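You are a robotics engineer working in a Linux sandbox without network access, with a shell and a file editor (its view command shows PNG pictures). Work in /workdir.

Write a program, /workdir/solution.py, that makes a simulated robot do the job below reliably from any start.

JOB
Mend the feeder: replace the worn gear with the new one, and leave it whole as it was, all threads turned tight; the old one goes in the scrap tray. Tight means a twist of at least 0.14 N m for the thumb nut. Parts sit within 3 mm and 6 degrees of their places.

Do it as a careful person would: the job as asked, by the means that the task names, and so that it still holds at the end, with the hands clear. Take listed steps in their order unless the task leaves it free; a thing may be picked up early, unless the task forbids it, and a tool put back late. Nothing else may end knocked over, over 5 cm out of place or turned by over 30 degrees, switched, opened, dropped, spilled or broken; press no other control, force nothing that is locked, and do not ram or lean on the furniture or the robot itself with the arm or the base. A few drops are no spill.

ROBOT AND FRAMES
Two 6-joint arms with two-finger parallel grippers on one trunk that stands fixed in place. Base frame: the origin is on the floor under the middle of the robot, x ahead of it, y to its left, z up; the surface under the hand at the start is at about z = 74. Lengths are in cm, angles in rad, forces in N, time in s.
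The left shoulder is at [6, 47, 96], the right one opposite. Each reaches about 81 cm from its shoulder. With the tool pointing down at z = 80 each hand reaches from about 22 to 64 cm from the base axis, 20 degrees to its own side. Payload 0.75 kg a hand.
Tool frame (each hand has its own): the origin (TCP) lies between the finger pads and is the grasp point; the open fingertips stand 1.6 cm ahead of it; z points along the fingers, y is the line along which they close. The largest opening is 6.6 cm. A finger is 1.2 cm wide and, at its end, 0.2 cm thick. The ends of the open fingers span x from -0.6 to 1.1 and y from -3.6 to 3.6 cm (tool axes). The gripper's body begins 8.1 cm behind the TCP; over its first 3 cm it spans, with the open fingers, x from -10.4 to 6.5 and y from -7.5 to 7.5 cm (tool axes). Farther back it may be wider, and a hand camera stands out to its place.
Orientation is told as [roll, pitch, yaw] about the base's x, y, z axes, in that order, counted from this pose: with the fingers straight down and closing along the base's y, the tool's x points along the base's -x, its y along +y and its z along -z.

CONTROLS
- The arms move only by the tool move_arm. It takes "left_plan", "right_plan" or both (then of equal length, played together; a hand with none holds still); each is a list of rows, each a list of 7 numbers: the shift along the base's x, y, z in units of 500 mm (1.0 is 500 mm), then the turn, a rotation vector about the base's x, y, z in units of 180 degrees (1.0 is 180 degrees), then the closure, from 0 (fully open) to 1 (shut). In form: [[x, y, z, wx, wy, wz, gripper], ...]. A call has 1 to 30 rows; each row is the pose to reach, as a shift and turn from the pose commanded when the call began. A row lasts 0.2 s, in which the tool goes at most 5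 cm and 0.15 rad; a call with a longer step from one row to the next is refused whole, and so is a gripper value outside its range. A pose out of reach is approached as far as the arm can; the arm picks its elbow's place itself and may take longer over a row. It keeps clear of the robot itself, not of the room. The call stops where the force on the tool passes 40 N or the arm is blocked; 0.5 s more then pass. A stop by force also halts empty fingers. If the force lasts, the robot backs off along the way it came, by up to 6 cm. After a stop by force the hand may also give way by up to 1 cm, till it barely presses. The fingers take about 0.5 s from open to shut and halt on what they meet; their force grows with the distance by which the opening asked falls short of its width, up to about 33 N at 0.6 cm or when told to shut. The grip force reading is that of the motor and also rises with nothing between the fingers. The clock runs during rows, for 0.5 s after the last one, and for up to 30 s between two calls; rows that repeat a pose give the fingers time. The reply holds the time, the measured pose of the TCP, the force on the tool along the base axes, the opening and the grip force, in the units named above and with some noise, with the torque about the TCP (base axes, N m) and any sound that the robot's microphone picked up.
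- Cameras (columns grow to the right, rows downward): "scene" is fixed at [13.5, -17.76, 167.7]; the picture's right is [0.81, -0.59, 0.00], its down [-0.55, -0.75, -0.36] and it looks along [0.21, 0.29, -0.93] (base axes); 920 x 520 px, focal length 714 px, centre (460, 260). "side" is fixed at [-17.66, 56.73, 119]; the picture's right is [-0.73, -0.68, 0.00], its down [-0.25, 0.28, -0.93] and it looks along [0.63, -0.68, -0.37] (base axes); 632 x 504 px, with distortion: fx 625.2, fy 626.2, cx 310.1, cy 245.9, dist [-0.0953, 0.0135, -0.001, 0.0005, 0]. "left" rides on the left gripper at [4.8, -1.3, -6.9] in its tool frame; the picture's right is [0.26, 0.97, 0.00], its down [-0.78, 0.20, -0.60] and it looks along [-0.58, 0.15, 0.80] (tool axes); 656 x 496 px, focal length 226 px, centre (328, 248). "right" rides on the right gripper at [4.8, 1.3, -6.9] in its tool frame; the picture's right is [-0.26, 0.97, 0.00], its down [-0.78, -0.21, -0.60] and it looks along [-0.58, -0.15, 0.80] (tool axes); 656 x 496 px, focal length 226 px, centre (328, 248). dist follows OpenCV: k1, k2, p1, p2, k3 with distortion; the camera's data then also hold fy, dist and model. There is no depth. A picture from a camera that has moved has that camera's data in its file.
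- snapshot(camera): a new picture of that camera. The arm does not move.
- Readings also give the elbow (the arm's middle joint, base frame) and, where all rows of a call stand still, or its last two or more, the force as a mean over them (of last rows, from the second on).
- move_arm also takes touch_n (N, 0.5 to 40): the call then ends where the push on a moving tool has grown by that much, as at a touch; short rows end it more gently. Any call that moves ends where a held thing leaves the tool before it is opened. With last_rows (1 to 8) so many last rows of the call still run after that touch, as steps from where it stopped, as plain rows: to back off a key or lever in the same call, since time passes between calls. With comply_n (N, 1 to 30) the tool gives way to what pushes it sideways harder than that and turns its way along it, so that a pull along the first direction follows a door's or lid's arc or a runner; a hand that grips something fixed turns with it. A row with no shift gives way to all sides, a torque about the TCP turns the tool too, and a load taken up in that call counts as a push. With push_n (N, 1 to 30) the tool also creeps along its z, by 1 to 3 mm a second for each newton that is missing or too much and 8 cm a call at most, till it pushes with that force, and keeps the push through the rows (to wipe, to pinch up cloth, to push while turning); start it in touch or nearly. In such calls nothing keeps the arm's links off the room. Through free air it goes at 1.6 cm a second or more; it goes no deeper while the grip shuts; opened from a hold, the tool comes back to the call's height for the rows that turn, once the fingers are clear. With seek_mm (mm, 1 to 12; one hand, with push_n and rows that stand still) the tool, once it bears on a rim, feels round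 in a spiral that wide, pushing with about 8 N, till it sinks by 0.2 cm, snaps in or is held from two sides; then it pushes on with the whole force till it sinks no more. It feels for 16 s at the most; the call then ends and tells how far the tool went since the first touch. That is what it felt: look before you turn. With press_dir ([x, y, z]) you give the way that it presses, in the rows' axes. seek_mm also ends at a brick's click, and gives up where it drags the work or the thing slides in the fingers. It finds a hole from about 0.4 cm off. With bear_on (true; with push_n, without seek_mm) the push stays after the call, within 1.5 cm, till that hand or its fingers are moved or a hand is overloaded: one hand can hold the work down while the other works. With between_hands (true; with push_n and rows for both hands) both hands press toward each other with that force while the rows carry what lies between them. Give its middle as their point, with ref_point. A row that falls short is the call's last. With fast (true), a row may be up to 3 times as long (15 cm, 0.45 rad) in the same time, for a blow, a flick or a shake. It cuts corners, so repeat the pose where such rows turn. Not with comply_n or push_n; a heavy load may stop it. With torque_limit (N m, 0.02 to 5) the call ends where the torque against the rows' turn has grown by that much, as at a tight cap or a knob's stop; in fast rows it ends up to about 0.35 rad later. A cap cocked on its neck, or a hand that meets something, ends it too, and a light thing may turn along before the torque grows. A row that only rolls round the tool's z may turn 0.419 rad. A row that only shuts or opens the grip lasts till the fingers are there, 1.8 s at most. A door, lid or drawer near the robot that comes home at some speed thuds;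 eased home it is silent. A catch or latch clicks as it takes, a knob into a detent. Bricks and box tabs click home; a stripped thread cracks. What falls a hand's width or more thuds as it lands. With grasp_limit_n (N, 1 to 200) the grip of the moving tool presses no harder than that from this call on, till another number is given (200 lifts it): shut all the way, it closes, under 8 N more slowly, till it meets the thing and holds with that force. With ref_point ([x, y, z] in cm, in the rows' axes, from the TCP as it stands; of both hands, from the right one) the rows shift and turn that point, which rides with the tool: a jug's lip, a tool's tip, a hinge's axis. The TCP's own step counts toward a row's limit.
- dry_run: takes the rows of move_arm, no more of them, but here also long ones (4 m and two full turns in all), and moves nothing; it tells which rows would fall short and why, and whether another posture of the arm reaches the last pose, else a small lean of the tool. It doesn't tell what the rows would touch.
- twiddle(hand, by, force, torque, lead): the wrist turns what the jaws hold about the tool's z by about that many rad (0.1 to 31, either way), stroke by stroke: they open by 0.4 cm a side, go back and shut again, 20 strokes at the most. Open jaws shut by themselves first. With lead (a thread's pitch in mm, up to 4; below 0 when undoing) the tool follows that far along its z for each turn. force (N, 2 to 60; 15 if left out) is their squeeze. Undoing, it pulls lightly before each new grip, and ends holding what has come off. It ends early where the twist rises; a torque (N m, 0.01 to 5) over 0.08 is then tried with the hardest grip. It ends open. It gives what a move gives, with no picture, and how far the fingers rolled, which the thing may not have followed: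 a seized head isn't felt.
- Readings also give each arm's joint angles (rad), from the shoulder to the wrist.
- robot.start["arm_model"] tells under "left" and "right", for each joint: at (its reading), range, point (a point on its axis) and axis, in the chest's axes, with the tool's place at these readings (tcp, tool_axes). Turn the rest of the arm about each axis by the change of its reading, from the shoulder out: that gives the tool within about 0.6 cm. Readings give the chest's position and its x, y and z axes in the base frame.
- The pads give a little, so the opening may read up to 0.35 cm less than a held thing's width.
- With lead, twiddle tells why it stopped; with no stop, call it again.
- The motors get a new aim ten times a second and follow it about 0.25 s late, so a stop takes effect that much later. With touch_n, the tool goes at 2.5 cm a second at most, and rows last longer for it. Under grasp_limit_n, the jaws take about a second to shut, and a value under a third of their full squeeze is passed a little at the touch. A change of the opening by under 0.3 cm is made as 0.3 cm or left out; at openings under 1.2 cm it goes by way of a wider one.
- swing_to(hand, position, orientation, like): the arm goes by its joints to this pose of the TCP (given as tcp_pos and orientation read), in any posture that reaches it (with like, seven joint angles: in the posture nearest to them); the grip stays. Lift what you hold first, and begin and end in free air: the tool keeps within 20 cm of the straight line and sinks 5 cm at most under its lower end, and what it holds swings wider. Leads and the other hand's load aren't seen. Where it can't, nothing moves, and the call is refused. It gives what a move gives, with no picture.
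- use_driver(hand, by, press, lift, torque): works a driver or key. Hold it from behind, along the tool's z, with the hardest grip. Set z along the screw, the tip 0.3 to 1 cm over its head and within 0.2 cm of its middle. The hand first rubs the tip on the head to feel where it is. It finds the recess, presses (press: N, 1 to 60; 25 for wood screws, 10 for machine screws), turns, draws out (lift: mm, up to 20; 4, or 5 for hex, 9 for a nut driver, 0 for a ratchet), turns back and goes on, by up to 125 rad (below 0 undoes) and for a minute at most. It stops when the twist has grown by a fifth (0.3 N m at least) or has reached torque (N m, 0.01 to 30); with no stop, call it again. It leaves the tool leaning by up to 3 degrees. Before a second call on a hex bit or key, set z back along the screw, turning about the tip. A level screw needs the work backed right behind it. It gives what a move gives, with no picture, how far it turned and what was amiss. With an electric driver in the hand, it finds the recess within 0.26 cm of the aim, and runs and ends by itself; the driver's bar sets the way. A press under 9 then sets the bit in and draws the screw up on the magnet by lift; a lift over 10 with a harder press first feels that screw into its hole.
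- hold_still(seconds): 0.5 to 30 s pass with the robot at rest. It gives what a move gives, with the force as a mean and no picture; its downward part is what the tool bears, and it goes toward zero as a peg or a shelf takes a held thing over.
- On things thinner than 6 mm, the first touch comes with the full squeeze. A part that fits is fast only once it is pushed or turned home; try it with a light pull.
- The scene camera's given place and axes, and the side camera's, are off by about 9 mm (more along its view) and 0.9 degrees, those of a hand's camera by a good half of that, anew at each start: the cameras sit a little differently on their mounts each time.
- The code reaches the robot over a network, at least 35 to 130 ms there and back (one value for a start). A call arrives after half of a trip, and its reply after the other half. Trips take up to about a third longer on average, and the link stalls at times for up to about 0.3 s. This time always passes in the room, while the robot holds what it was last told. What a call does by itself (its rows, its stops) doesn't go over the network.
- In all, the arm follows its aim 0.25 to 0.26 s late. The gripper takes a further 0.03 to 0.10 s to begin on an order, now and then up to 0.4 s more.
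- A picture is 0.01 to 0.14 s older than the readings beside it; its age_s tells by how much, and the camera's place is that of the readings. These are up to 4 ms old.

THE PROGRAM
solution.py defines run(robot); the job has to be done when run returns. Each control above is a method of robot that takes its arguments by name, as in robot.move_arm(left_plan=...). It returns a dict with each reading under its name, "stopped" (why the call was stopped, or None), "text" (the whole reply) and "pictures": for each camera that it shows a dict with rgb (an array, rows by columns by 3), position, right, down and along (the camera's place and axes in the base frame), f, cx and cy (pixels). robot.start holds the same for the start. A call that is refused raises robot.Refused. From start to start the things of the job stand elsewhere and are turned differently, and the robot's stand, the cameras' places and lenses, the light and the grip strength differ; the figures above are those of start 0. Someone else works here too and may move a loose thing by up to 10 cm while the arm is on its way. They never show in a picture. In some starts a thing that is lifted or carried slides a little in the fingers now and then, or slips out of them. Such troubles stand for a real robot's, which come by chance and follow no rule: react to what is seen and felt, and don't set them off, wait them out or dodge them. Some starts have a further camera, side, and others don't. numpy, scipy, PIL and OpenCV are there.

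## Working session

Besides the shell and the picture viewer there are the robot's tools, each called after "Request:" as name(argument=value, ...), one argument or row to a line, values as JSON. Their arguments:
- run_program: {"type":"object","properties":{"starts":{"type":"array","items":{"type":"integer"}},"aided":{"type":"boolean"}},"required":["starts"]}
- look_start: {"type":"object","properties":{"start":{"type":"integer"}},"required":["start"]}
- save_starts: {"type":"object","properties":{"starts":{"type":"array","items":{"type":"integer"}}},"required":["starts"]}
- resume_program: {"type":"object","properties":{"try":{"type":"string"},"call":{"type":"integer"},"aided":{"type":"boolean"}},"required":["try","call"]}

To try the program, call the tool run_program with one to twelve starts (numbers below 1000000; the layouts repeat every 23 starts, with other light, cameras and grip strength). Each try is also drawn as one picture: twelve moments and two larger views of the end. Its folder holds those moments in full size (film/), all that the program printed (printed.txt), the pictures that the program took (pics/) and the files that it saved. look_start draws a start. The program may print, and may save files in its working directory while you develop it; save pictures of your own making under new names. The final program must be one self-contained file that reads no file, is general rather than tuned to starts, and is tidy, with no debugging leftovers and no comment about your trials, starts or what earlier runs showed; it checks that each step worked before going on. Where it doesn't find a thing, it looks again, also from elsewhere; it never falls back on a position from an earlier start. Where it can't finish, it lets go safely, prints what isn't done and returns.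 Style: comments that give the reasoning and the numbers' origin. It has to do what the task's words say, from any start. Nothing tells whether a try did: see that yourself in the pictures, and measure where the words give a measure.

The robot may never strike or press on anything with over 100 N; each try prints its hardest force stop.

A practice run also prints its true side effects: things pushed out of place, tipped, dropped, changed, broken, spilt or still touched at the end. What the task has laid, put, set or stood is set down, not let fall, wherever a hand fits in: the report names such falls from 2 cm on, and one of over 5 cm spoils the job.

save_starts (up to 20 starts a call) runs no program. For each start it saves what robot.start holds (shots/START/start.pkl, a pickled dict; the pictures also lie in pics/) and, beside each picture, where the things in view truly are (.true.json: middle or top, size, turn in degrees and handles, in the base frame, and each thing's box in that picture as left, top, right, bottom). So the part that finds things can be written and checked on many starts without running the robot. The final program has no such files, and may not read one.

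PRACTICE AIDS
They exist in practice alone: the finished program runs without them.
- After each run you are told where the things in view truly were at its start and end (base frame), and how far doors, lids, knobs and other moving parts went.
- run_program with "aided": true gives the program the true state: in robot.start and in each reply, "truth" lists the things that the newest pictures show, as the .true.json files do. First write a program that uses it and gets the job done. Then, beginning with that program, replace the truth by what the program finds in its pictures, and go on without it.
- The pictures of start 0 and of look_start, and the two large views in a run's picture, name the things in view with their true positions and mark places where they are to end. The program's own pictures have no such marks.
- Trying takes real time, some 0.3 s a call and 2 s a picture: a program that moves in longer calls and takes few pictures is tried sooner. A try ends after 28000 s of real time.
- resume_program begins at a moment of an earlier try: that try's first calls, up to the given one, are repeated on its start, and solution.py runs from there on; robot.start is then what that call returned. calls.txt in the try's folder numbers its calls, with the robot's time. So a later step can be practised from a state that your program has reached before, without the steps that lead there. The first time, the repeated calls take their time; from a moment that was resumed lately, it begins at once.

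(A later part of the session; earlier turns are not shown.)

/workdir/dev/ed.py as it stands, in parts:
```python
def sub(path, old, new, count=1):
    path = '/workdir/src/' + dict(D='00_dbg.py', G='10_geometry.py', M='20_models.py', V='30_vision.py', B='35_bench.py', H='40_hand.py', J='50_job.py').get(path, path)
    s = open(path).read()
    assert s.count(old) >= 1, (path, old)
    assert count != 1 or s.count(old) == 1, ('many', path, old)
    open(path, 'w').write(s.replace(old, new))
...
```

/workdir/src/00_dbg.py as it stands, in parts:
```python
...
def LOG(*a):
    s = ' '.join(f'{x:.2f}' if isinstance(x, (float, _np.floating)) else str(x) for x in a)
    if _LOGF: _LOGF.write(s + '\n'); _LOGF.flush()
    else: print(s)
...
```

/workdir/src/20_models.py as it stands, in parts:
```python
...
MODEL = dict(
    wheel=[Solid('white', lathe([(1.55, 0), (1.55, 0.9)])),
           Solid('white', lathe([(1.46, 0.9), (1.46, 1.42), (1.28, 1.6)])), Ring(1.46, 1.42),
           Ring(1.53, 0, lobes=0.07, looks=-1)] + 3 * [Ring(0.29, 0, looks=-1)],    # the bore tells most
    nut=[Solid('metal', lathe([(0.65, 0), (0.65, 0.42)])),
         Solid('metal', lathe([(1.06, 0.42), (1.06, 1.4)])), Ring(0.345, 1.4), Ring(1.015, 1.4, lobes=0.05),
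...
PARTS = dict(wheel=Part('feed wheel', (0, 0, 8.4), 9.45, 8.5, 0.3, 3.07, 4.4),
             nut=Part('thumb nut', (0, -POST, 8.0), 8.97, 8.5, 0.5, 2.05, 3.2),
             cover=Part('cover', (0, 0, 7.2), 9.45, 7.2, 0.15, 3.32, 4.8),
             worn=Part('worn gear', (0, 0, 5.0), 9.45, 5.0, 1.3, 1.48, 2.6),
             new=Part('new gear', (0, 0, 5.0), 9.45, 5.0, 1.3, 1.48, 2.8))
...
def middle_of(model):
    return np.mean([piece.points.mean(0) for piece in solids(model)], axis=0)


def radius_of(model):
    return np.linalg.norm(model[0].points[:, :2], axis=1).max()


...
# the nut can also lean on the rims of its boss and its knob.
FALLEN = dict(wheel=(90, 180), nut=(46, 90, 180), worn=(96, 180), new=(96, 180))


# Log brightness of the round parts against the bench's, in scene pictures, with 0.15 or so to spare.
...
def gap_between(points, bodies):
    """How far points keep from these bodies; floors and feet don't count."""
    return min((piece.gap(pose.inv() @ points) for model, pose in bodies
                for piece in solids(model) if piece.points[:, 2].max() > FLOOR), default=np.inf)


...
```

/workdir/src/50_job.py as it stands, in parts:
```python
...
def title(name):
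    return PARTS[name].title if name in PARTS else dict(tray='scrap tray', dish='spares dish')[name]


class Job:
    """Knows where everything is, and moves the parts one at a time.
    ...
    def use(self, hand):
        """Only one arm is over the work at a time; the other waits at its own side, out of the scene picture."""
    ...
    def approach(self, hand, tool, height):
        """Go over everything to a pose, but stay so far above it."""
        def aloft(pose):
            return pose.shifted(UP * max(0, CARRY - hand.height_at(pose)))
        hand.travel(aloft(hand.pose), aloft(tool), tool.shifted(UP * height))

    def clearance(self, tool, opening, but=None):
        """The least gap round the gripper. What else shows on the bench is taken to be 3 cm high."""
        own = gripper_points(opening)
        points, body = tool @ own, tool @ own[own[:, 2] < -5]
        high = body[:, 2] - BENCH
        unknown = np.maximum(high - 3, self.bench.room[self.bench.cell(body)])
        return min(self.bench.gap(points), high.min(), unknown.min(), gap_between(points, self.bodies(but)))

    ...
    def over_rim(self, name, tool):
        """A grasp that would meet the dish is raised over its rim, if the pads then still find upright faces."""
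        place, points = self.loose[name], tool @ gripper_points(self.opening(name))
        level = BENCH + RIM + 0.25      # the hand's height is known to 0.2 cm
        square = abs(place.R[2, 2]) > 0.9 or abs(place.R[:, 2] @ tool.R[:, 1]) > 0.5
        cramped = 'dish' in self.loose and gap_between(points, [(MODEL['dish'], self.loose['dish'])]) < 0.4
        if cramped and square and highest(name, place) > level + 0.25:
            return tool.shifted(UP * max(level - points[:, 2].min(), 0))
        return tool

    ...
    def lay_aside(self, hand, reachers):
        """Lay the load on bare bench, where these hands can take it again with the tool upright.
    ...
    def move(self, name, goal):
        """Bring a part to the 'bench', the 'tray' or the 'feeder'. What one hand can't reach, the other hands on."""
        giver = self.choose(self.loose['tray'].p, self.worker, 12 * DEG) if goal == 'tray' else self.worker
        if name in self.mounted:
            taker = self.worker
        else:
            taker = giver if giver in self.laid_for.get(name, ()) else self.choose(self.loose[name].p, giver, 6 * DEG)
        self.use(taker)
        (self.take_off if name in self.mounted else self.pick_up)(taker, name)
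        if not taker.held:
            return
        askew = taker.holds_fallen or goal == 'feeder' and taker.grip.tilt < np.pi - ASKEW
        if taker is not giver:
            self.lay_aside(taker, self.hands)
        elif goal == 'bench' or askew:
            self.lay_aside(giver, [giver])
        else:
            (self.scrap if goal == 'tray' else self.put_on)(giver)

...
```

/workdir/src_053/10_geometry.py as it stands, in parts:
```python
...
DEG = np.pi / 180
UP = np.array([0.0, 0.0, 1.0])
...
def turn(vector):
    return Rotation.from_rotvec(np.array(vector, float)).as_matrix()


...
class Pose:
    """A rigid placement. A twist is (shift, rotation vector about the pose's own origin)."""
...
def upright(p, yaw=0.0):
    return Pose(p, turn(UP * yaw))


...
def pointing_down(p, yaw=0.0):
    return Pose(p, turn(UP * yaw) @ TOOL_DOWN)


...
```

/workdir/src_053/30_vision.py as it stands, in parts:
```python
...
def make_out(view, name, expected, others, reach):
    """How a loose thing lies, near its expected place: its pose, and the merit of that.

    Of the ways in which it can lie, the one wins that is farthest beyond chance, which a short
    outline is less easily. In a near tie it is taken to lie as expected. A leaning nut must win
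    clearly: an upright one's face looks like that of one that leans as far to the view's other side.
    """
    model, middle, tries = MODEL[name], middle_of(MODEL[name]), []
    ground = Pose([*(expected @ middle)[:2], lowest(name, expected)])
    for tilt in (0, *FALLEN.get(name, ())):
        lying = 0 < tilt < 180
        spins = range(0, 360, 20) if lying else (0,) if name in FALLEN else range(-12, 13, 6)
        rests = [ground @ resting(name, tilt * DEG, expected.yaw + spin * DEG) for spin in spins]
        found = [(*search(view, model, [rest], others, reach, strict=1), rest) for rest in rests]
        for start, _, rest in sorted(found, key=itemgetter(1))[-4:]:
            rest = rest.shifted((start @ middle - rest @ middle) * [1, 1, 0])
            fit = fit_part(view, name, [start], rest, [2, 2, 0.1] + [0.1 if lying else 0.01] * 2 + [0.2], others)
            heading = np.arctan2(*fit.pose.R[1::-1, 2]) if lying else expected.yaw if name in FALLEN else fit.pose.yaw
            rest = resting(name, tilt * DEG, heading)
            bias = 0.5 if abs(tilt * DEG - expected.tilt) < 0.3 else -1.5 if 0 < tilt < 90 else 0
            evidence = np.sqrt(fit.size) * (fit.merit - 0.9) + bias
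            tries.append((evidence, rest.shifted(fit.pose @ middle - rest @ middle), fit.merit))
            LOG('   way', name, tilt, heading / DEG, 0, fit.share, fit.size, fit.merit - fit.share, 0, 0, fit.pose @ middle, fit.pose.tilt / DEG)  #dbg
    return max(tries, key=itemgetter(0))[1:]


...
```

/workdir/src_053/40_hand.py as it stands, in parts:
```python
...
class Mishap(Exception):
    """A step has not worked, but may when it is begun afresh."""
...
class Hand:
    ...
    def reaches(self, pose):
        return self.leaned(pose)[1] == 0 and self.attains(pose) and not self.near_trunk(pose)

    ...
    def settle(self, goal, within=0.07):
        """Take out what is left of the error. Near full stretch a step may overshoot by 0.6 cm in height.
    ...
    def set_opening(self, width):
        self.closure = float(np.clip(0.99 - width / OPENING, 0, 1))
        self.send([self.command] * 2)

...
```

```bash
cd /workdir; sed -n 40,167p src/10_geometry.py | grep -n "def gap" -A6; cd dev; python3 - <<'EOF'
from ed import *
sub('M', """FALLEN = dict(wheel=(90, 180), nut=(46, 90, 180), worn=(96, 180), new=(96, 180))
""", """FALLEN = dict(wheel=(90, 180), nut=(46, 90, 180), worn=(96, 180), new=(96, 180))
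PROPPED = dict(worn=(28,), new=(28,))       # a gear with one side of its teeth on the dish's rim
""")
sub('V', """    for tilt in (0, *FALLEN.get(name, ())):
""", """    at_wall = gap_between(ground.p[None] + 0.5 * UP, others) < radius_of(model) + 0.4
    for tilt in (0, *FALLEN.get(name, ()), *PROPPED.get(name, ()) * bool(at_wall)):
""")
sub('J', "square = abs(place.R[2, 2]) > 0.9 or", "square = abs(place.R[2, 2]) > 0.85 or")
sub('J', """        self.use(taker)
        (self.take_off if""", """        self.use(taker)
        fallen = self.fallen(name)
        (self.take_off if""")
sub('J', "askew = taker.holds_fallen or goal ==", "askew = fallen or taker.holds_fallen or goal ==")
EOF
cat > x_dish.py <<'EOF'


# dev: drop a part into the dish again and again
_left, _rng = [], []
def _to_do(self):
    if not _rng:
        _rng.append(np.random.default_rng(int(abs(self.robot.start['left_tcp_pos'][0] * 1e3 + self.robot.start['right_tcp_pos'][1] * 1e5))))
        _left.extend(_PLAN)
        _J['dish'] = self.loose['dish']
    held = {hand.held: hand for hand in self.hands if hand.held}
    steps = [('get clear of', self.upset, self.recover)] if self.upset else []
    steps += [('lay down', name, partial(self.lay_aside, hand, [hand])) for name, hand in held.items()]
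    steps += [('find', name, partial(self.seek, name)) for name in ('tray', 'cover', 'wheel', 'new', 'worn', 'nut')
              if name not in [*self.mounted, *self.loose, *held]]
    if _left:
        steps.append((f'put on {len(_left)}', _left[0][0], partial(self.move, _left[0][0], 'feeder')))
    return steps
def _put_on(self, hand):
    rng, name = _rng[0], hand.held
    if _left.pop(0)[1] == 'lay':
        return self.lay_aside(hand, [hand])
    dish = self.loose.get('dish', _J['dish'])
    r = 3.85 - radius_of(MODEL[name]) - 0.1
    for _ in range(200):
        at = upright([0, 0, 0], rng.integers(4) * np.pi / 2) @ [r * rng.uniform(0.6, 1), rng.uniform(-r, r), 0]
        high = rng.uniform(2.5, 7.0)
        spot = dish @ at + UP * (1.3 + high)
        pitch = rng.choice([45, 60, 70]) * DEG
        tool = pointing_down(spot, rng.uniform(-np.pi, np.pi)) @ Pose(R=turn([0, pitch * rng.choice([-1, 1]), 0])) @ Pose(-(hand.grip @ middle_of(MODEL[name])))
        if hand.reaches(tool) and self.clearance(tool, PARTS[name].opening) > 1.0:
            break
    self.approach(hand, tool, 1.0)
    hand.settle(tool)
    hand.held = None
    hand.set_opening(PARTS[name].opening)
    LOG('DROP', name, at, high, pitch / DEG)
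    raise Mishap(f'the {title(name)} was dropped')
Job.to_do, Job.put_on = _to_do, _put_on
EOF
cd ..; echo "_PLAN = [('new','drop')]*4+[('new','lay')]" > /tmp/w.py; dev/build.sh /tmp/w.py dev/x_dish.py; grep -n "def gap" -A5 src/10_geometry.py
```

```text
95:    def gap(self, points):
96-        """How far the nearest of these points is from the piece, at least."""
97-        return (points @ self.faces[:, :3].T + self.faces[:, 3]).max(1).min()
98-
99-
100-class Ring:
101-    """A rim that shows within an outline, on a face that looks up (1) or down (-1). It may have twelve lobes."""
134:    def gap(self, points):
135-        """How far the nearest of these points is from the piece, at least."""
136-        return (points @ self.faces[:, :3].T + self.faces[:, 3]).max(1).min()
137-
138-
139-class Ring:
```

Request:
run_program(
  starts=[2064,2070,2066,2067,2060,2061],
  aided=true,
)

```text
start 2064: the program ran to its end; ended at 476 s after 336 calls; force stops 0; side effects: none; picture: runs/055_start2064/film.png
truly, at the start (base frame, cm): new gear middle [32.7, 19.2, 75.4], turned -60.0 degrees; feeder cover middle [41.0, 10.0, 81.6], turned -90.0 degrees; thumb nut middle [41.0, 6.7, 82.7], turned -90.0 degrees; feed wheel middle [41.0, 10.0, 83.2], turned -90.0 degrees; worn gear middle [41.0, 10.0, 80.0], turned -90.0 degrees; scrap tray top [45.5, -1.1, 74.4], turned -65.0 degrees; scrap tray middle [45.5, -1.1, 75.1], turned -65.0 degrees; spares dish middle [32.7, 19.2, 74.6], turned -60.0 degrees; blue fuse middle [37.5, 40.2, 75.8], turned -90.0 degrees; terminal block middle [43.0, 40.2, 75.8], turned -90.0 degrees; red fuse middle [37.5, 45.8, 75.8], turned -90.0 degrees; memory card middle [48.5, 43.0, 76.2], turned -90.0 degrees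; module stand middle [43.0, 43.0, 74.7], turned -90.0 degrees; terminal block middle [43.0, 45.8, 75.8], turned -90.0 degrees; feeder leaflet middle [66.4, 12.4, 87.3], turned -90.0 degrees
truly, at the end (base frame, cm): new gear middle [29.9, 18.2, 75.0], turned -44.0 degrees; feeder cover middle [41.0, 10.0, 81.6], turned -90.0 degrees; thumb nut middle [41.0, 6.7, 82.7], turned -90.0 degrees; feed wheel middle [41.0, 10.0, 83.2], turned -90.0 degrees; worn gear middle [41.0, 10.0, 80.0], turned -90.0 degrees; scrap tray top [45.5, -1.1, 74.4], turned -65.0 degrees; red fuse middle [37.5, 45.8, 75.8], turned -90.0 degrees; blue fuse middle [37.5, 40.2, 75.8], turned -90.0 degrees; terminal block middle [43.0, 45.8, 75.8], turned -90.0 degrees; terminal block middle [43.0, 40.2, 75.8], turned -90.0 degrees; module stand middle [43.0, 43.0, 74.7], turned -90.0 degrees; memory card middle [48.5, 43.0, 76.2], turned -90.0 degrees; fan bridge middle [27.0, 64.0, 74.7], turned -87.0 degrees; printer controller middle [43.5, 64.0, 76.5], turned -90.0 degrees; spares dish middle [47.2, 19.2, 74.6], turned -108.0 degrees
Trying again: the new gear was dropped.
Trying again: the new gear did not meet the ground where it should.
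Trying again: the new gear did not meet the ground where it should.
Trying again: the new gear did not meet the ground where it should.
Trying again: the new gear was dropped.
Trying again: the new gear was dropped.
Trying again: the new gear was dropped.
Not finished: there is no room on the bench.
Not done: lay down the new gear; put on 1 the new gear

start 2070: the program ran to its end; ended at 436 s after 324 calls; force stops 0; side effects: none; picture: runs/055_start2070/film.png
truly, at the start (base frame, cm): new gear middle [28.9, 13.4, 75.4], turned -53.0 degrees; feeder cover middle [41.0, 5.0, 81.6], turned -90.0 degrees; thumb nut middle [41.0, 1.7, 82.7], turned -90.0 degrees; feed wheel middle [41.0, 5.0, 83.2], turned -90.0 degrees; worn gear middle [41.0, 5.0, 80.0], turned -90.0 degrees; scrap tray top [41.4, -10.9, 74.4], turned -109.0 degrees; scrap tray middle [41.4, -10.9, 75.1], turned -109.0 degrees; spares dish middle [28.9, 13.4, 74.6], turned -53.0 degrees; blue fuse middle [37.5, 35.2, 75.8], turned -90.0 degrees; terminal block middle [43.0, 35.2, 75.8], turned -90.0 degrees; feeder leaflet middle [62.1, 1.6, 87.3], turned -91.0 degrees; red fuse middle [37.5, 40.8, 75.8], turned -90.0 degrees; module stand middle [43.0, 38.0, 74.7], turned -90.0 degrees; terminal block middle [43.0, 40.8, 75.8], turned -90.0 degrees; memory card middle [48.5, 38.0, 76.2], turned -90.0 degrees
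truly, at the end (base frame, cm): new gear middle [29.9, 3.1, 75.0], turned 179.0 degrees; feeder cover middle [41.0, 5.0, 81.6], turned -90.0 degrees; thumb nut middle [41.0, 1.7, 82.7], turned -90.0 degrees; feed wheel middle [41.0, 5.0, 83.2], turned -90.0 degrees; worn gear middle [41.0, 5.0, 80.0], turned -90.0 degrees; scrap tray top [41.4, -10.9, 74.4], turned -109.0 degrees; red fuse middle [37.5, 40.8, 75.8], turned -90.0 degrees; blue fuse middle [37.5, 35.2, 75.8], turned -90.0 degrees; fan bridge middle [27.0, 59.0, 74.7], turned -87.0 degrees; terminal block middle [43.0, 40.8, 75.8], turned -90.0 degrees; terminal block middle [43.0, 35.2, 75.8], turned -90.0 degrees; module stand middle [43.0, 38.0, 74.7], turned -90.0 degrees; memory card middle [48.5, 38.0, 76.2], turned -90.0 degrees; printer controller middle [43.5, 59.0, 76.5], turned -90.0 degrees; spares dish middle [28.8, 13.2, 74.6], turned -54.0 degrees; scrap tray middle [41.4, -10.9, 75.1], turned -109.0 degrees
Trying again: the new gear was dropped.
Trying again: the new gear was dropped.
Trying again: the new gear was dropped.
Trying again: the new gear slipped out of the fingers.
Trying again: the new gear was dropped.

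start 2066: the program ran to its end; ended at 449 s after 301 calls; force stops 0; side effects: none; picture: runs/055_start2066/film.png
truly, at the start (base frame, cm): new gear middle [35.1, 22.7, 75.4], turned -53.0 degrees; feeder cover middle [46.0, 10.0, 81.6], turned -90.0 degrees; thumb nut middle [46.0, 6.7, 82.7], turned -90.0 degrees; feed wheel middle [46.0, 10.0, 83.2], turned -90.0 degrees; worn gear middle [46.0, 10.0, 80.0], turned -90.0 degrees; scrap tray top [33.5, 7.7, 74.4], turned 58.0 degrees; blue fuse middle [42.5, 40.2, 75.8], turned -90.0 degrees; terminal block middle [48.0, 40.2, 75.8], turned -90.0 degrees; red fuse middle [42.5, 45.8, 75.8], turned -90.0 degrees; scrap tray middle [33.5, 7.7, 75.1], turned 58.0 degrees; spares dish middle [35.1, 22.7, 74.6], turned -53.0 degrees; terminal block middle [48.0, 45.8, 75.8], turned -90.0 degrees; memory card middle [53.5, 43.0, 76.2], turned -90.0 degrees; module stand middle [48.0, 43.0, 74.7], turned -90.0 degrees; feeder leaflet middle [64.0, 9.2, 87.3], turned -92.0 degrees; printer controller middle [48.5, 64.0, 76.5], turned -90.0 degrees
truly, at the end (base frame, cm): new gear middle [41.5, 31.4, 75.0], turned -139.0 degrees; feeder cover middle [46.0, 10.0, 81.6], turned -90.0 degrees; thumb nut middle [46.0, 6.7, 82.7], turned -90.0 degrees; feed wheel middle [46.0, 10.0, 83.2], turned -90.0 degrees; worn gear middle [46.0, 10.0, 80.0], turned -90.0 degrees; scrap tray top [33.5, 7.7, 74.4], turned 58.0 degrees; red fuse middle [42.5, 45.8, 75.8], turned -90.0 degrees; blue fuse middle [42.5, 40.2, 75.8], turned -90.0 degrees; terminal block middle [48.0, 45.8, 75.8], turned -90.0 degrees; terminal block middle [48.0, 40.2, 75.8], turned -90.0 degrees; module stand middle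 [48.0, 43.0, 74.7], turned -90.0 degrees; spares dish middle [36.7, 23.1, 74.6], turned -33.0 degrees; memory card middle [53.5, 43.0, 76.2], turned -90.0 degrees
Trying again: the new gear was dropped.
Trying again: the new gear was dropped.
Trying again: the new gear was dropped.
Trying again: the new gear was dropped.

start 2067: the program ran to its end; ended at 449 s after 267 calls; force stops 0; side effects: ff gear on the floor; picture: runs/055_start2067/film.png
truly, at the start (base frame, cm): new gear middle [35.3, 14.2, 75.4], turned -120.0 degrees; feeder cover middle [46.0, 10.0, 81.6], turned -90.0 degrees; thumb nut middle [46.0, 6.7, 82.7], turned -90.0 degrees; feed wheel middle [46.0, 10.0, 83.2], turned -90.0 degrees; worn gear middle [46.0, 10.0, 80.0], turned -90.0 degrees; scrap tray top [51.8, -1.9, 74.4], turned -93.0 degrees; spares dish middle [35.3, 14.2, 74.6], turned -120.0 degrees; blue fuse middle [42.5, 40.2, 75.8], turned -90.0 degrees; scrap tray middle [51.8, -1.9, 75.1], turned -93.0 degrees; terminal block middle [48.0, 40.2, 75.8], turned -90.0 degrees; red fuse middle [42.5, 45.8, 75.8], turned -90.0 degrees; module stand middle [48.0, 43.0, 74.7], turned -90.0 degrees; terminal block middle [48.0, 45.8, 75.8], turned -90.0 degrees; memory card middle [53.5, 43.0, 76.2], turned -90.0 degrees; feeder leaflet middle [68.6, 2.8, 87.3], turned -91.0 degrees
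truly, at the end (base frame, cm): new gear middle [152.3, -115.4, 1.1], turned -46.0 degrees; feeder cover middle [46.0, 10.0, 81.6], turned -90.0 degrees; thumb nut middle [46.0, 6.7, 82.7], turned -90.0 degrees; feed wheel middle [46.0, 10.0, 83.2], turned -90.0 degrees; worn gear middle [46.0, 10.0, 80.0], turned -90.0 degrees; scrap tray top [51.8, -1.9, 74.4], turned -93.0 degrees; red fuse middle [42.5, 45.8, 75.8], turned -90.0 degrees; blue fuse middle [42.5, 40.2, 75.8], turned -90.0 degrees; terminal block middle [48.0, 45.8, 75.8], turned -90.0 degrees; terminal block middle [48.0, 40.2, 75.8], turned -90.0 degrees; fan bridge middle [32.0, 64.0, 74.7], turned -87.0 degrees; module stand middle [48.0, 43.0, 74.7], turned -90.0 degrees; memory card middle [53.5, 43.0, 76.2], turned -90.0 degrees; printer controller middle [48.5, 64.0, 76.5], turned -90.0 degrees; spares dish middle [34.3, 14.6, 74.6], turned -115.0 degrees
Trying again: the new gear was dropped.
Trying again: the fingers have no proper hold of the new gear.
Trying again: the new gear was dropped.
Trying again: the new gear was dropped.
Trying again: the new gear was dropped.
Not finished: the new gear is not to be seen.
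Not done: find the new gear; put on 1 the new gear

start 2060: the program ran to its end; ended at 477 s after 330 calls; force stops 0; side effects: none; picture: runs/055_start2060/film.png
truly, at the start (base frame, cm): new gear middle [28.9, 1.9, 75.4], turned -96.0 degrees; feeder cover middle [41.0, -5.0, 81.6], turned -90.0 degrees; thumb nut middle [41.0, -8.3, 82.7], turned -90.0 degrees; feed wheel middle [41.0, -5.0, 83.2], turned -90.0 degrees; worn gear middle [41.0, -5.0, 80.0], turned -90.0 degrees; scrap tray top [41.9, 7.6, 74.4], turned -66.0 degrees; blue fuse middle [37.5, 25.2, 75.8], turned -90.0 degrees; terminal block middle [43.0, 25.2, 75.8], turned -90.0 degrees; scrap tray middle [41.9, 7.6, 75.1], turned -66.0 degrees; red fuse middle [37.5, 30.8, 75.8], turned -90.0 degrees; spares dish middle [28.9, 1.9, 74.6], turned -96.0 degrees; terminal block middle [43.0, 30.8, 75.8], turned -90.0 degrees; module stand middle [43.0, 28.0, 74.7], turned -90.0 degrees; memory card middle [48.5, 28.0, 76.2], turned -90.0 degrees
truly, at the end (base frame, cm): new gear middle [29.9, -11.8, 75.0], turned 124.0 degrees; feeder cover middle [41.0, -5.0, 81.6], turned -90.0 degrees; thumb nut middle [41.0, -8.3, 82.7], turned -90.0 degrees; feed wheel middle [41.0, -5.0, 83.2], turned -90.0 degrees; worn gear middle [41.0, -5.0, 80.0], turned -90.0 degrees; scrap tray top [41.9, 7.6, 74.4], turned -66.0 degrees; fan bridge middle [27.0, 49.0, 74.7], turned -87.0 degrees; red fuse middle [37.5, 30.8, 75.8], turned -90.0 degrees; printer controller middle [43.5, 49.0, 76.5], turned -90.0 degrees; terminal block middle [43.0, 30.8, 75.8], turned -90.0 degrees; blue fuse middle [37.5, 25.2, 75.8], turned -90.0 degrees; stepper driver middle [38.5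, 66.6, 75.7], turned -86.0 degrees; module stand middle [43.0, 28.0, 74.7], turned -90.0 degrees; terminal block middle [43.0, 25.2, 75.8], turned -90.0 degrees; memory card middle [48.5, 28.0, 76.2], turned -90.0 degrees; stepper driver middle [43.9, 66.6, 75.7], turned -98.0 degrees
Trying again: the new gear was dropped.
Trying again: the new gear was dropped.
Trying again: the new gear was dropped.
Trying again: the fingers came down on something at the new gear.
Trying again: the new gear was dropped.
Trying again: the new gear slipped out of the fingers.

start 2061: the program ran to its end; ended at 392 s after 269 calls; force stops 0; side effects: none; picture: runs/055_start2061/film.png
truly, at the start (base frame, cm): new gear middle [27.8, 19.8, 75.4], turned -103.0 degrees; feeder cover middle [36.0, 10.0, 81.6], turned -90.0 degrees; thumb nut middle [36.0, 6.7, 82.7], turned -90.0 degrees; feed wheel middle [36.0, 10.0, 83.2], turned -90.0 degrees; worn gear middle [36.0, 10.0, 80.0], turned -90.0 degrees; scrap tray top [37.1, -6.3, 74.4], turned -55.0 degrees; terminal block middle [38.0, 40.2, 75.8], turned -90.0 degrees; blue fuse middle [32.5, 40.2, 75.8], turned -90.0 degrees; spares dish middle [27.8, 19.8, 74.6], turned -103.0 degrees; memory card middle [43.5, 43.0, 76.2], turned -90.0 degrees; feeder leaflet middle [59.0, 15.4, 87.3], turned -87.0 degrees; module stand middle [38.0, 43.0, 74.7], turned -90.0 degrees; terminal block middle [38.0, 45.8, 75.8], turned -90.0 degrees; red fuse middle [32.5, 45.8, 75.8], turned -90.0 degrees; scrap tray middle [37.1, -6.3, 75.1], turned -55.0 degrees; printer controller middle [38.5, 64.0, 76.5], turned -90.0 degrees
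truly, at the end (base frame, cm): new gear middle [26.9, -1.3, 75.0], turned -67.0 degrees; feeder cover middle [36.0, 10.0, 81.6], turned -90.0 degrees; thumb nut middle [36.0, 6.7, 82.7], turned -90.0 degrees; feed wheel middle [36.0, 10.0, 83.2], turned -90.0 degrees; worn gear middle [36.0, 10.0, 80.0], turned -90.0 degrees; scrap tray top [37.1, -6.3, 74.4], turned -55.0 degrees; red fuse middle [32.5, 45.8, 75.8], turned -90.0 degrees; blue fuse middle [32.5, 40.2, 75.8], turned -90.0 degrees; terminal block middle [38.0, 45.8, 75.8], turned -90.0 degrees; terminal block middle [38.0, 40.2, 75.8], turned -90.0 degrees; module stand middle [38.0, 43.0, 74.7], turned -90.0 degrees; memory card middle [43.5, 43.0, 76.2], turned -90.0 degrees; fan bridge middle [22.0, 64.0, 74.7], turned -87.0 degrees; printer controller middle [38.5, 64.0, 76.5], turned -90.0 degrees; spares dish middle [29.1, 18.7, 74.6], turned -103.0 degrees
Trying again: the new gear was dropped.
Trying again: the new gear was dropped.
Trying again: the new gear was dropped.
Trying again: the new gear was dropped.
```

```bash
cd /workdir; for s in 2064; do grep -v '^   step\|   way\|^fixed\|^PIC\|^held' runs/055_start$s/log.txt | cut -c1-190 | sed -n '1,175p'; done
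```

```text
feeder 0.77 [41.69 11.25 74.  ] -0.39
sight tray ['0.87 [  4.44 -11.03]', '0.70 [  4.88 -11.34]', '0.35 [  4.27 -10.08]']
sight dish ['0.71 [-8.12  9.2 ]', '0.71 [-8.13  9.2 ]', '0.71 [-8.12  9.2 ]', '0.71 [-8.13  9.2 ]']
      TRUE dish [-8.3  9.2 -0. ] est-true [ 0.18 -0.    0.  ] yaw -60.00 tilt 0 est tilt 0.00
sight new ['0.89 [-8.16  9.19]', '0.89 [-8.16  9.18]', '0.89 [-8.16  9.18]', '0.89 [-8.16  9.19]']
      TRUE new [-8.3   9.2   0.41] est-true [ 0.02 -0.01 -0.01] yaw -60.00 tilt 0 est tilt 0.00
fingers left 1.00 94 [-0.22  0.35 -0.42  0.   -0.   -0.  ]
fingers left 0.99 81 [ 0.01  0.   -0.02 -0.   -0.   -0.  ]
WORKER left [('left', np.float64(52.9), True), ('right', np.float64(68.3), False)]
MOVE put on 5 new #10
stance new yaw -105.39 lean 0.00 to axis 0.00 room 1.90 cost 0.26
spot new 1.79 tilt 0.00 [-8.45  9.06  0.44] moved [-0.17 -0.13  0.04]
      TRUE new [-8.3   9.2   0.41] est-true [-0.15 -0.14  0.03] yaw -60.00 tilt 0 est tilt 0.00
spot new 1.83 tilt 0.00 [-8.44  9.04  0.44] moved [ 0.01 -0.01  0.  ]
      TRUE new [-8.3   9.2   0.41] est-true [-0.14 -0.16  0.03] yaw -60.00 tilt 0 est tilt 0.00
shut #28 p [-8.49  8.79  1.71] off [ 0.02 -0.02] lean [0.  0.6] B 3.9 F [0 0] tw 0.03 w 1.49 q2 1.97 lead [-1 -5 -5  1  1  0]
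DROP new [ 1.32 -2.51  0.  ] 5.54 60.00
MISHAP the new gear was dropped #36
MOVE get clear of new #36
MOVE find new #40
gone []
sight dish ['0.78 [-7.82  9.41]', '0.77 [-7.83  9.41]', '0.77 [-7.83  9.41]', '0.77 [-7.83  9.41]']
      TRUE dish [-8.   9.4 -0. ] est-true [0.18 0.01 0.  ] yaw -58.00 tilt 0 est tilt 0.00
sight new ['0.98 [-9.34 11.86]', '0.96 [-9.3 11.9]', '0.82 [-9.34 11.86]', '0.80 [-9.3 11.9]', '0.48 [-7.45 10.8 ]']
      TRUE new [-9.5  11.7   0.41] est-true [ 0.04  0.16 -0.01] yaw -52.00 tilt 90 est tilt 0.00
MOVE put on 4 new #43
stance new yaw -90.39 lean 0.00 to axis 0.00 room 0.50 cost 6.00
spot dish 1.77 tilt 0.00 [-8.16  9.19 -0.09] moved [-0.34 -0.22 -0.09]
      TRUE dish [-8.   9.4 -0. ] est-true [-0.16 -0.21 -0.09] yaw -58.00 tilt 0 est tilt 0.00
spot new 1.71 tilt 96.00 [-10.5   10.99   1.59] moved [-1.04 -0.87  1.19]
      TRUE new [-9.5  11.7   0.41] est-true [-0.22 -0.12  0.09] yaw -52.00 tilt 90 est tilt 96.00
REPLAN True -7.10 0.15
MOVE put on 4 new #47
stance new yaw 37.24 lean 38.00 to axis 58.00 room -0.05 cost 23.91
spot dish 1.91 tilt 0.00 [-8.14  9.07  0.07] moved [ 0.02 -0.12  0.16]
      TRUE dish [-8.   9.4 -0. ] est-true [-0.14 -0.33  0.07] yaw -58.00 tilt 0 est tilt 0.00
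spot new 1.61 tilt 96.00 [-10.52  10.84   1.63] moved [-0.02 -0.15  0.04]
      TRUE new [-9.5  11.7   0.41] est-true [-0.25 -0.25  0.12] yaw -52.00 tilt 90 est tilt 96.00
spot dish 1.88 tilt 0.00 [-8.11  9.07  0.09] moved [0.03 0.   0.02]
      TRUE dish [-8.   9.4 -0. ] est-true [-0.11 -0.33  0.09] yaw -58.00 tilt 0 est tilt 0.00
spot new 1.59 tilt 96.00 [-10.51  10.85   1.62] moved [ 0.02  0.02 -0.01]
      TRUE new [-9.5  11.7   0.41] est-true [-0.23 -0.25  0.11] yaw -52.00 tilt 90 est tilt 96.00
shut #65 p [-9.48 11.38  0.97] off [ 0.11 -0.17] lean [27.6 21.6] B 2.8 F [-3  2] tw 0.03 w 2.21 q2 1.89 lead [ 1 -8 -6  4  0 -8]
lay new [-11.69  -0.25   0.  ] 89.61 lean 38.00 tilt 20.28 margin 2.00 False room 4.59 ways [43.42]
      TRUE new [-11.7   -0.6    3.51] est-true [-0.   -0.05 -0.02] yaw 56.00 tilt 18 est tilt 20.60
MISHAP the new gear did not meet the ground where it should #71
MOVE get clear of new #71
MOVE lay down new #77
lay new [ 1.31 11.75  0.  ] -180.39 lean 38.00 tilt 20.46 margin 2.00 False room 4.45 ways [44.]
      TRUE new [ 1.7  11.8   3.41] est-true [-0.14  0.   -0.22] yaw 145.00 tilt 18 est tilt 19.96
MISHAP the new gear did not meet the ground where it should #82
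MOVE get clear of new #82
MOVE lay down new #88
lay new [-1.69 17.75  0.  ] -180.39 lean 38.00 tilt 18.40 margin 2.00 False room 5.06 ways [38.47]
      TRUE new [-1.1  17.5   3.41] est-true [ 0.12  0.04 -0.04] yaw 144.00 tilt 17 est tilt 20.37
MISHAP the new gear did not meet the ground where it should #97
MOVE get clear of new #97
MOVE lay down new #102
lay new [ 9.31 12.75  0.  ] -60.39 lean 38.00 tilt 19.72 margin 2.00 False room 6.75 ways [50.51]
      TRUE new [ 9.6  13.    3.11] est-true [-0.05  0.13  0.06] yaw -98.00 tilt 15 est tilt 16.66
open #115 p [10.16 11.61  0.92] off  lean [-17.8  31. ] B -1.4 F [-2  0] tw 0.01 w 2.86 q2 1.86 lead [ -1 -23  -8   4  -1  -1]
spot new 1.45 tilt 0.00 [ 9.71 12.89  0.05] moved [0.17 0.25 0.05]
      TRUE new [ 9.6  12.9   0.01] est-true [ 0.11 -0.01  0.04] yaw -95.00 tilt 0 est tilt 0.00
MOVE put on 4 new #119
stance new yaw -60.39 lean 0.00 to axis 0.00 room 2.70 cost 0.00
spot new 1.70 tilt 0.00 [ 9.73 12.91  0.09] moved [0.02 0.02 0.04]
      TRUE new [ 9.6  12.9   0.01] est-true [0.13 0.01 0.08] yaw -95.00 tilt 0 est tilt 0.00
spot new 1.60 tilt 0.00 [ 9.74 12.92  0.1 ] moved [0.01 0.01 0.01]
      TRUE new [ 9.6  12.9   0.01] est-true [0.14 0.02 0.09] yaw -95.00 tilt 0 est tilt 0.00
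shut #136 p [ 9.95 12.69  1.38] off [ 0.08 -0.01] lean [-0.1  0.1] B 2.4 F [0 0] tw -0.07 w 1.46 q2 1.35 lead [  0 -14  -2   3  -5   1]
DROP new [-1.48 -2.67  0.  ] 4.60 45.00
MISHAP the new gear was dropped #146
MOVE get clear of new #146
MOVE find new #150
gone []
sight dish ['0.78 [-5.6  21.21]', '0.76 [-5.79 21.23]']
      TRUE dish [-5.8 21.1 -0. ] est-true [0.2  0.11 0.  ] yaw 85.00 tilt 0 est tilt 0.00
sight new ['1.06 [-9.42  6.04]', '1.04 [-8.26  4.64]', '1.00 [-8.5   5.56]', '0.85 [-8.49  5.55]', '0.85 [-8.49  5.55]']
      TRUE new [-8.5   5.6   0.01] est-true [-0.01 -0.07 -0.01] yaw 25.00 tilt 0 est tilt 0.00
MOVE put on 3 new #153
stance new yaw -60.39 lean 0.00 to axis 0.00 room 1.00 cost 3.00
spot new 1.78 tilt 0.00 [-8.5   5.63  0.07] moved [0.01 0.1  0.07]
      TRUE new [-8.5   5.6   0.01] est-true [-0.    0.03  0.06] yaw 25.00 tilt 0 est tilt 0.00
spot new 1.73 tilt 0.00 [-8.51  5.66  0.12] moved [-0.01  0.02  0.05]
      TRUE new [-8.5   5.6   0.01] est-true [-0.01  0.06  0.11] yaw 25.00 tilt 0 est tilt 0.00
shut #172 p [-8.44  5.34  1.26] off [-0.05 -0.1 ] lean [-0.2  0.3] B 3.5 F [-1  1] tw 0.01 w 1.46 q2 1.85 lead [ 0 -5 -7 -4  0 -1]
DROP new [-1.   -2.72  0.  ] 5.52 60.00
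MISHAP the new gear was dropped #179
MOVE get clear of new #179
MOVE find new #183
gone []
sight dish ['0.83 [-5.48 21.  ]', '0.82 [-5.49 21.  ]']
      TRUE dish [-5.8 20.9 -0. ] est-true [0.32 0.1  0.  ] yaw 85.00 tilt 0 est tilt 0.00
sight new ['0.78 [-4.28 23.52]', '0.77 [-4.24 23.71]', '0.63 [-4.28 23.52]', '0.62 [-4.24 23.71]']
      TRUE new [-4.6  23.7   0.41] est-true [ 0.18 -0.22 -0.01] yaw -97.00 tilt 90 est tilt 0.00
MOVE put on 2 new #186
stance new yaw -90.39 lean 0.00 to axis 0.00 room 0.59 cost 5.96
spot dish 1.83 tilt 0.00 [-5.64 21.   -0.04] moved [-0.17  0.01 -0.04]
      TRUE dish [-5.8 20.9 -0. ] est-true [ 0.16  0.1  -0.04] yaw 85.00 tilt 0 est tilt 0.00
spot new 1.67 tilt 96.00 [-3.41 23.65  1.59] moved [1.   0.17 1.19]
      TRUE new [-4.6  23.7   0.41] est-true [0.21 0.09 0.08] yaw -97.00 tilt 90 est tilt 96.00
REPLAN True -7.21 0.15
MOVE put on 2 new #190
stance new yaw 171.90 lean 38.00 to axis 58.00 room -0.08 cost 25.41
spot dish 1.86 tilt 0.00 [-5.65 21.02 -0.11] moved [-0.    0.01 -0.07]
      TRUE dish [-5.8 20.9 -0. ] est-true [ 0.15  0.12 -0.11] yaw 85.00 tilt 0 est tilt 0.00
spot new 1.60 tilt 96.00 [-3.38 23.68  1.54] moved [ 0.04  0.03 -0.04]
      TRUE new [-4.6  23.7   0.41] est-true [0.24 0.08 0.04] yaw -97.00 tilt 90 est tilt 96.00
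spot dish 1.88 tilt 0.00 [-5.64 20.98 -0.13] moved [ 0.01 -0.03 -0.02]
      TRUE dish [-5.8 20.9 -0. ] est-true [ 0.16  0.08 -0.13] yaw 85.00 tilt 0 est tilt 0.00
spot new 1.58 tilt 96.00 [-3.37 23.66  1.48] moved [ 0.   -0.02 -0.06]
      TRUE new [-4.6  23.7   0.41] est-true [ 0.25  0.06 -0.02] yaw -97.00 tilt 90 est tilt 96.00
shut #208 p [-4.37 23.65  0.84] off [ 0.15 -0.12] lean [-35.6   3.9] B 2.4 F [-3  2] tw -0.04 w 2.16 q2 2.62 lead [ 1 -6 -2 -8  7  7]
lay new [-9.69  5.75  0.  ] -90.39 lean 38.00 tilt 19.34 margin 0.70 False room 7.04 ways [40.12]
      TRUE new [-9.4   6.    3.31] est-true [ 0.08  0.04 -0.15] yaw 50.00 tilt 15 est tilt 18.48
open #222 p [-9.53  4.58  0.94] off  lean [-0.2 36.2] B -2.6 F [ 1 -1] tw 0.05 w 2.78 q2 2.24 lead [ -2 -21  -8  -7   1   8]
spot new 1.65 tilt 0.00 [-9.75  6.02  0.06] moved [-0.13  0.38  0.06]
      TRUE new [-9.7   5.8   0.01] est-true [-0.05  0.22  0.05] yaw 53.00 tilt 0 est tilt 0.00
MOVE put on 2 new #226
stance new yaw -90.39 lean 0.00 to axis 0.00 room 1.39 cost 0.65
spot new 1.78 tilt 0.00 [-9.76  6.03  0.08] moved [-0.01  0.01  0.02]
      TRUE new [-9.7   5.8   0.01] est-true [-0.06  0.23  0.07] yaw 53.00 tilt 0 est tilt 0.00
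spot new 1.77 tilt 0.00 [-9.76  6.04  0.08] moved [-0.    0.01 -0.  ]
      TRUE new [-9.7   5.8   0.01] est-true [-0.06  0.24  0.07] yaw 53.00 tilt 0 est tilt 0.00
shut #246 p [-9.69  5.74  1.46] off [ 0.07 -0.06] lean [-0.5  0.4] B -1.0 F [ 2 -2] tw 0.03 w 1.49 q2 1.90 lead [  1 -29  -7   1   1  -3]
DROP new [2.02 1.75 0.  ] 5.18 45.00
MISHAP the new gear was dropped #255
MOVE get clear of new #255
MOVE find new #259
gone []
sight dish ['0.78 [6.46 9.22]', '0.78 [6.63 9.16]', '0.77 [6.32 9.27]']
      TRUE dish [ 6.2  9.2 -0. ] est-true [0.26 0.02 0.  ] yaw -108.00 tilt 0 est tilt 0.00
sight new ['1.04 [-6.01 24.5 ]', '1.04 [-6.02 24.5 ]', '1.00 [-5.38 25.09]', '0.83 [-5.38 25.09]', '0.83 [-5.3  25.39]']
      TRUE new [-5.4  25.2   0.01] est-true [-0.05  0.17 -0.01] yaw 120.00 tilt 103 est tilt 0.00
MOVE put on 1 new #262
stance new yaw -90.39 lean 0.00 to axis 0.00 room 3.03 cost 0.00
spot new 1.78 tilt 96.00 [-5.95 24.51  1.04] moved [-0.5  -0.86  1.04]
      TRUE new [-5.4  25.2   0.01] est-true [ 0.13  0.02 -0.06] yaw 120.00 tilt 103 est tilt 96.00
REPLAN True -9.37 0.15
MOVE put on 1 new #266
stance new yaw 46.49 lean 9.50 to axis 86.50 room 1.30 cost 17.69
spot new 1.73 tilt 96.00 [-5.97 24.62  0.97] moved [-0.02  0.1  -0.07]
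      TRUE new [-5.4  25.2   0.01] est-true [ 0.11  0.13 -0.13] yaw 120.00 tilt 103 est tilt 96.00
spot new 1.64 tilt 96.00 [-5.97 24.58  0.96] moved [-0.01 -0.04 -0.01]
      TRUE new [-5.4  25.2   0.01] est-true [ 0.09  0.1  -0.15] yaw 120.00 tilt 103 est tilt 96.00
shut #284 p [-5.09 25.64  0.25] off [-0.06  0.03] lean [6.5 7. ] B 2.0 F [-3  1] tw 0.04 w 1.97 q2 2.18 lead [ 0 -7 -5  0 -2 -1]
lay new [-10.69   9.75   0.  ] -120.39 lean 38.00 tilt 48.43 margin 2.00 True room 10.00 ways [36.44]
      TRUE new [-10.1    9.7    3.11] est-true [ 0.02  0.15 -0.05] yaw 10.00 tilt 54 est tilt 54.58
open #299 p [-11.05   8.92   1.28] off  lean [17.3 31. ] B -2.5 F [-1  1] tw 0.00 w 2.86 q2 2.12 lead [ -1 -23  -8  -2   1   3]
spot new 1.71 tilt 96.00 [-10.81   9.16   1.07] moved [-0.07 -0.55  1.07]
      TRUE new [-11.3    8.2    0.01] est-true [-0.02  0.12 -0.04] yaw -47.00 tilt 103 est tilt 96.00
MOVE put on 1 new #303
stance new yaw 58.72 lean 38.00 to axis 58.00 room 1.28 cost 13.84
spot new 1.62 tilt 96.00 [-10.78   9.29   1.03] moved [ 0.02  0.13 -0.03]
      TRUE new [-11.3    8.2    0.01] est-true [ 0.01  0.25 -0.07] yaw -47.00 tilt 103 est tilt 96.00
spot new 1.64 tilt 96.00 [-10.73   9.23   1.08] moved [ 0.05 -0.06  0.05]
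      TRUE new [-11.3    8.2    0.01] est-true [ 0.05  0.19 -0.03] yaw -47.00 tilt 103 est tilt 96.00
shut #322 p [-11.18   8.57   0.79] off [-0.05 -0.01] lean [-18.4 -30.1] B 1.6 F [0 1] tw -0.07 w 1.97 q2 1.74 lead [ 2 -9  0 -4  0  0]
FAILED there is no room on the bench
open #330 p [-11.27   8.69   0.76] off  lean [-18.4 -30.2] B -2.1 F [0 1] tw 0.03 w 2.86 q2 1.75 lead [  0 -23  -9  -3   0   1]
```

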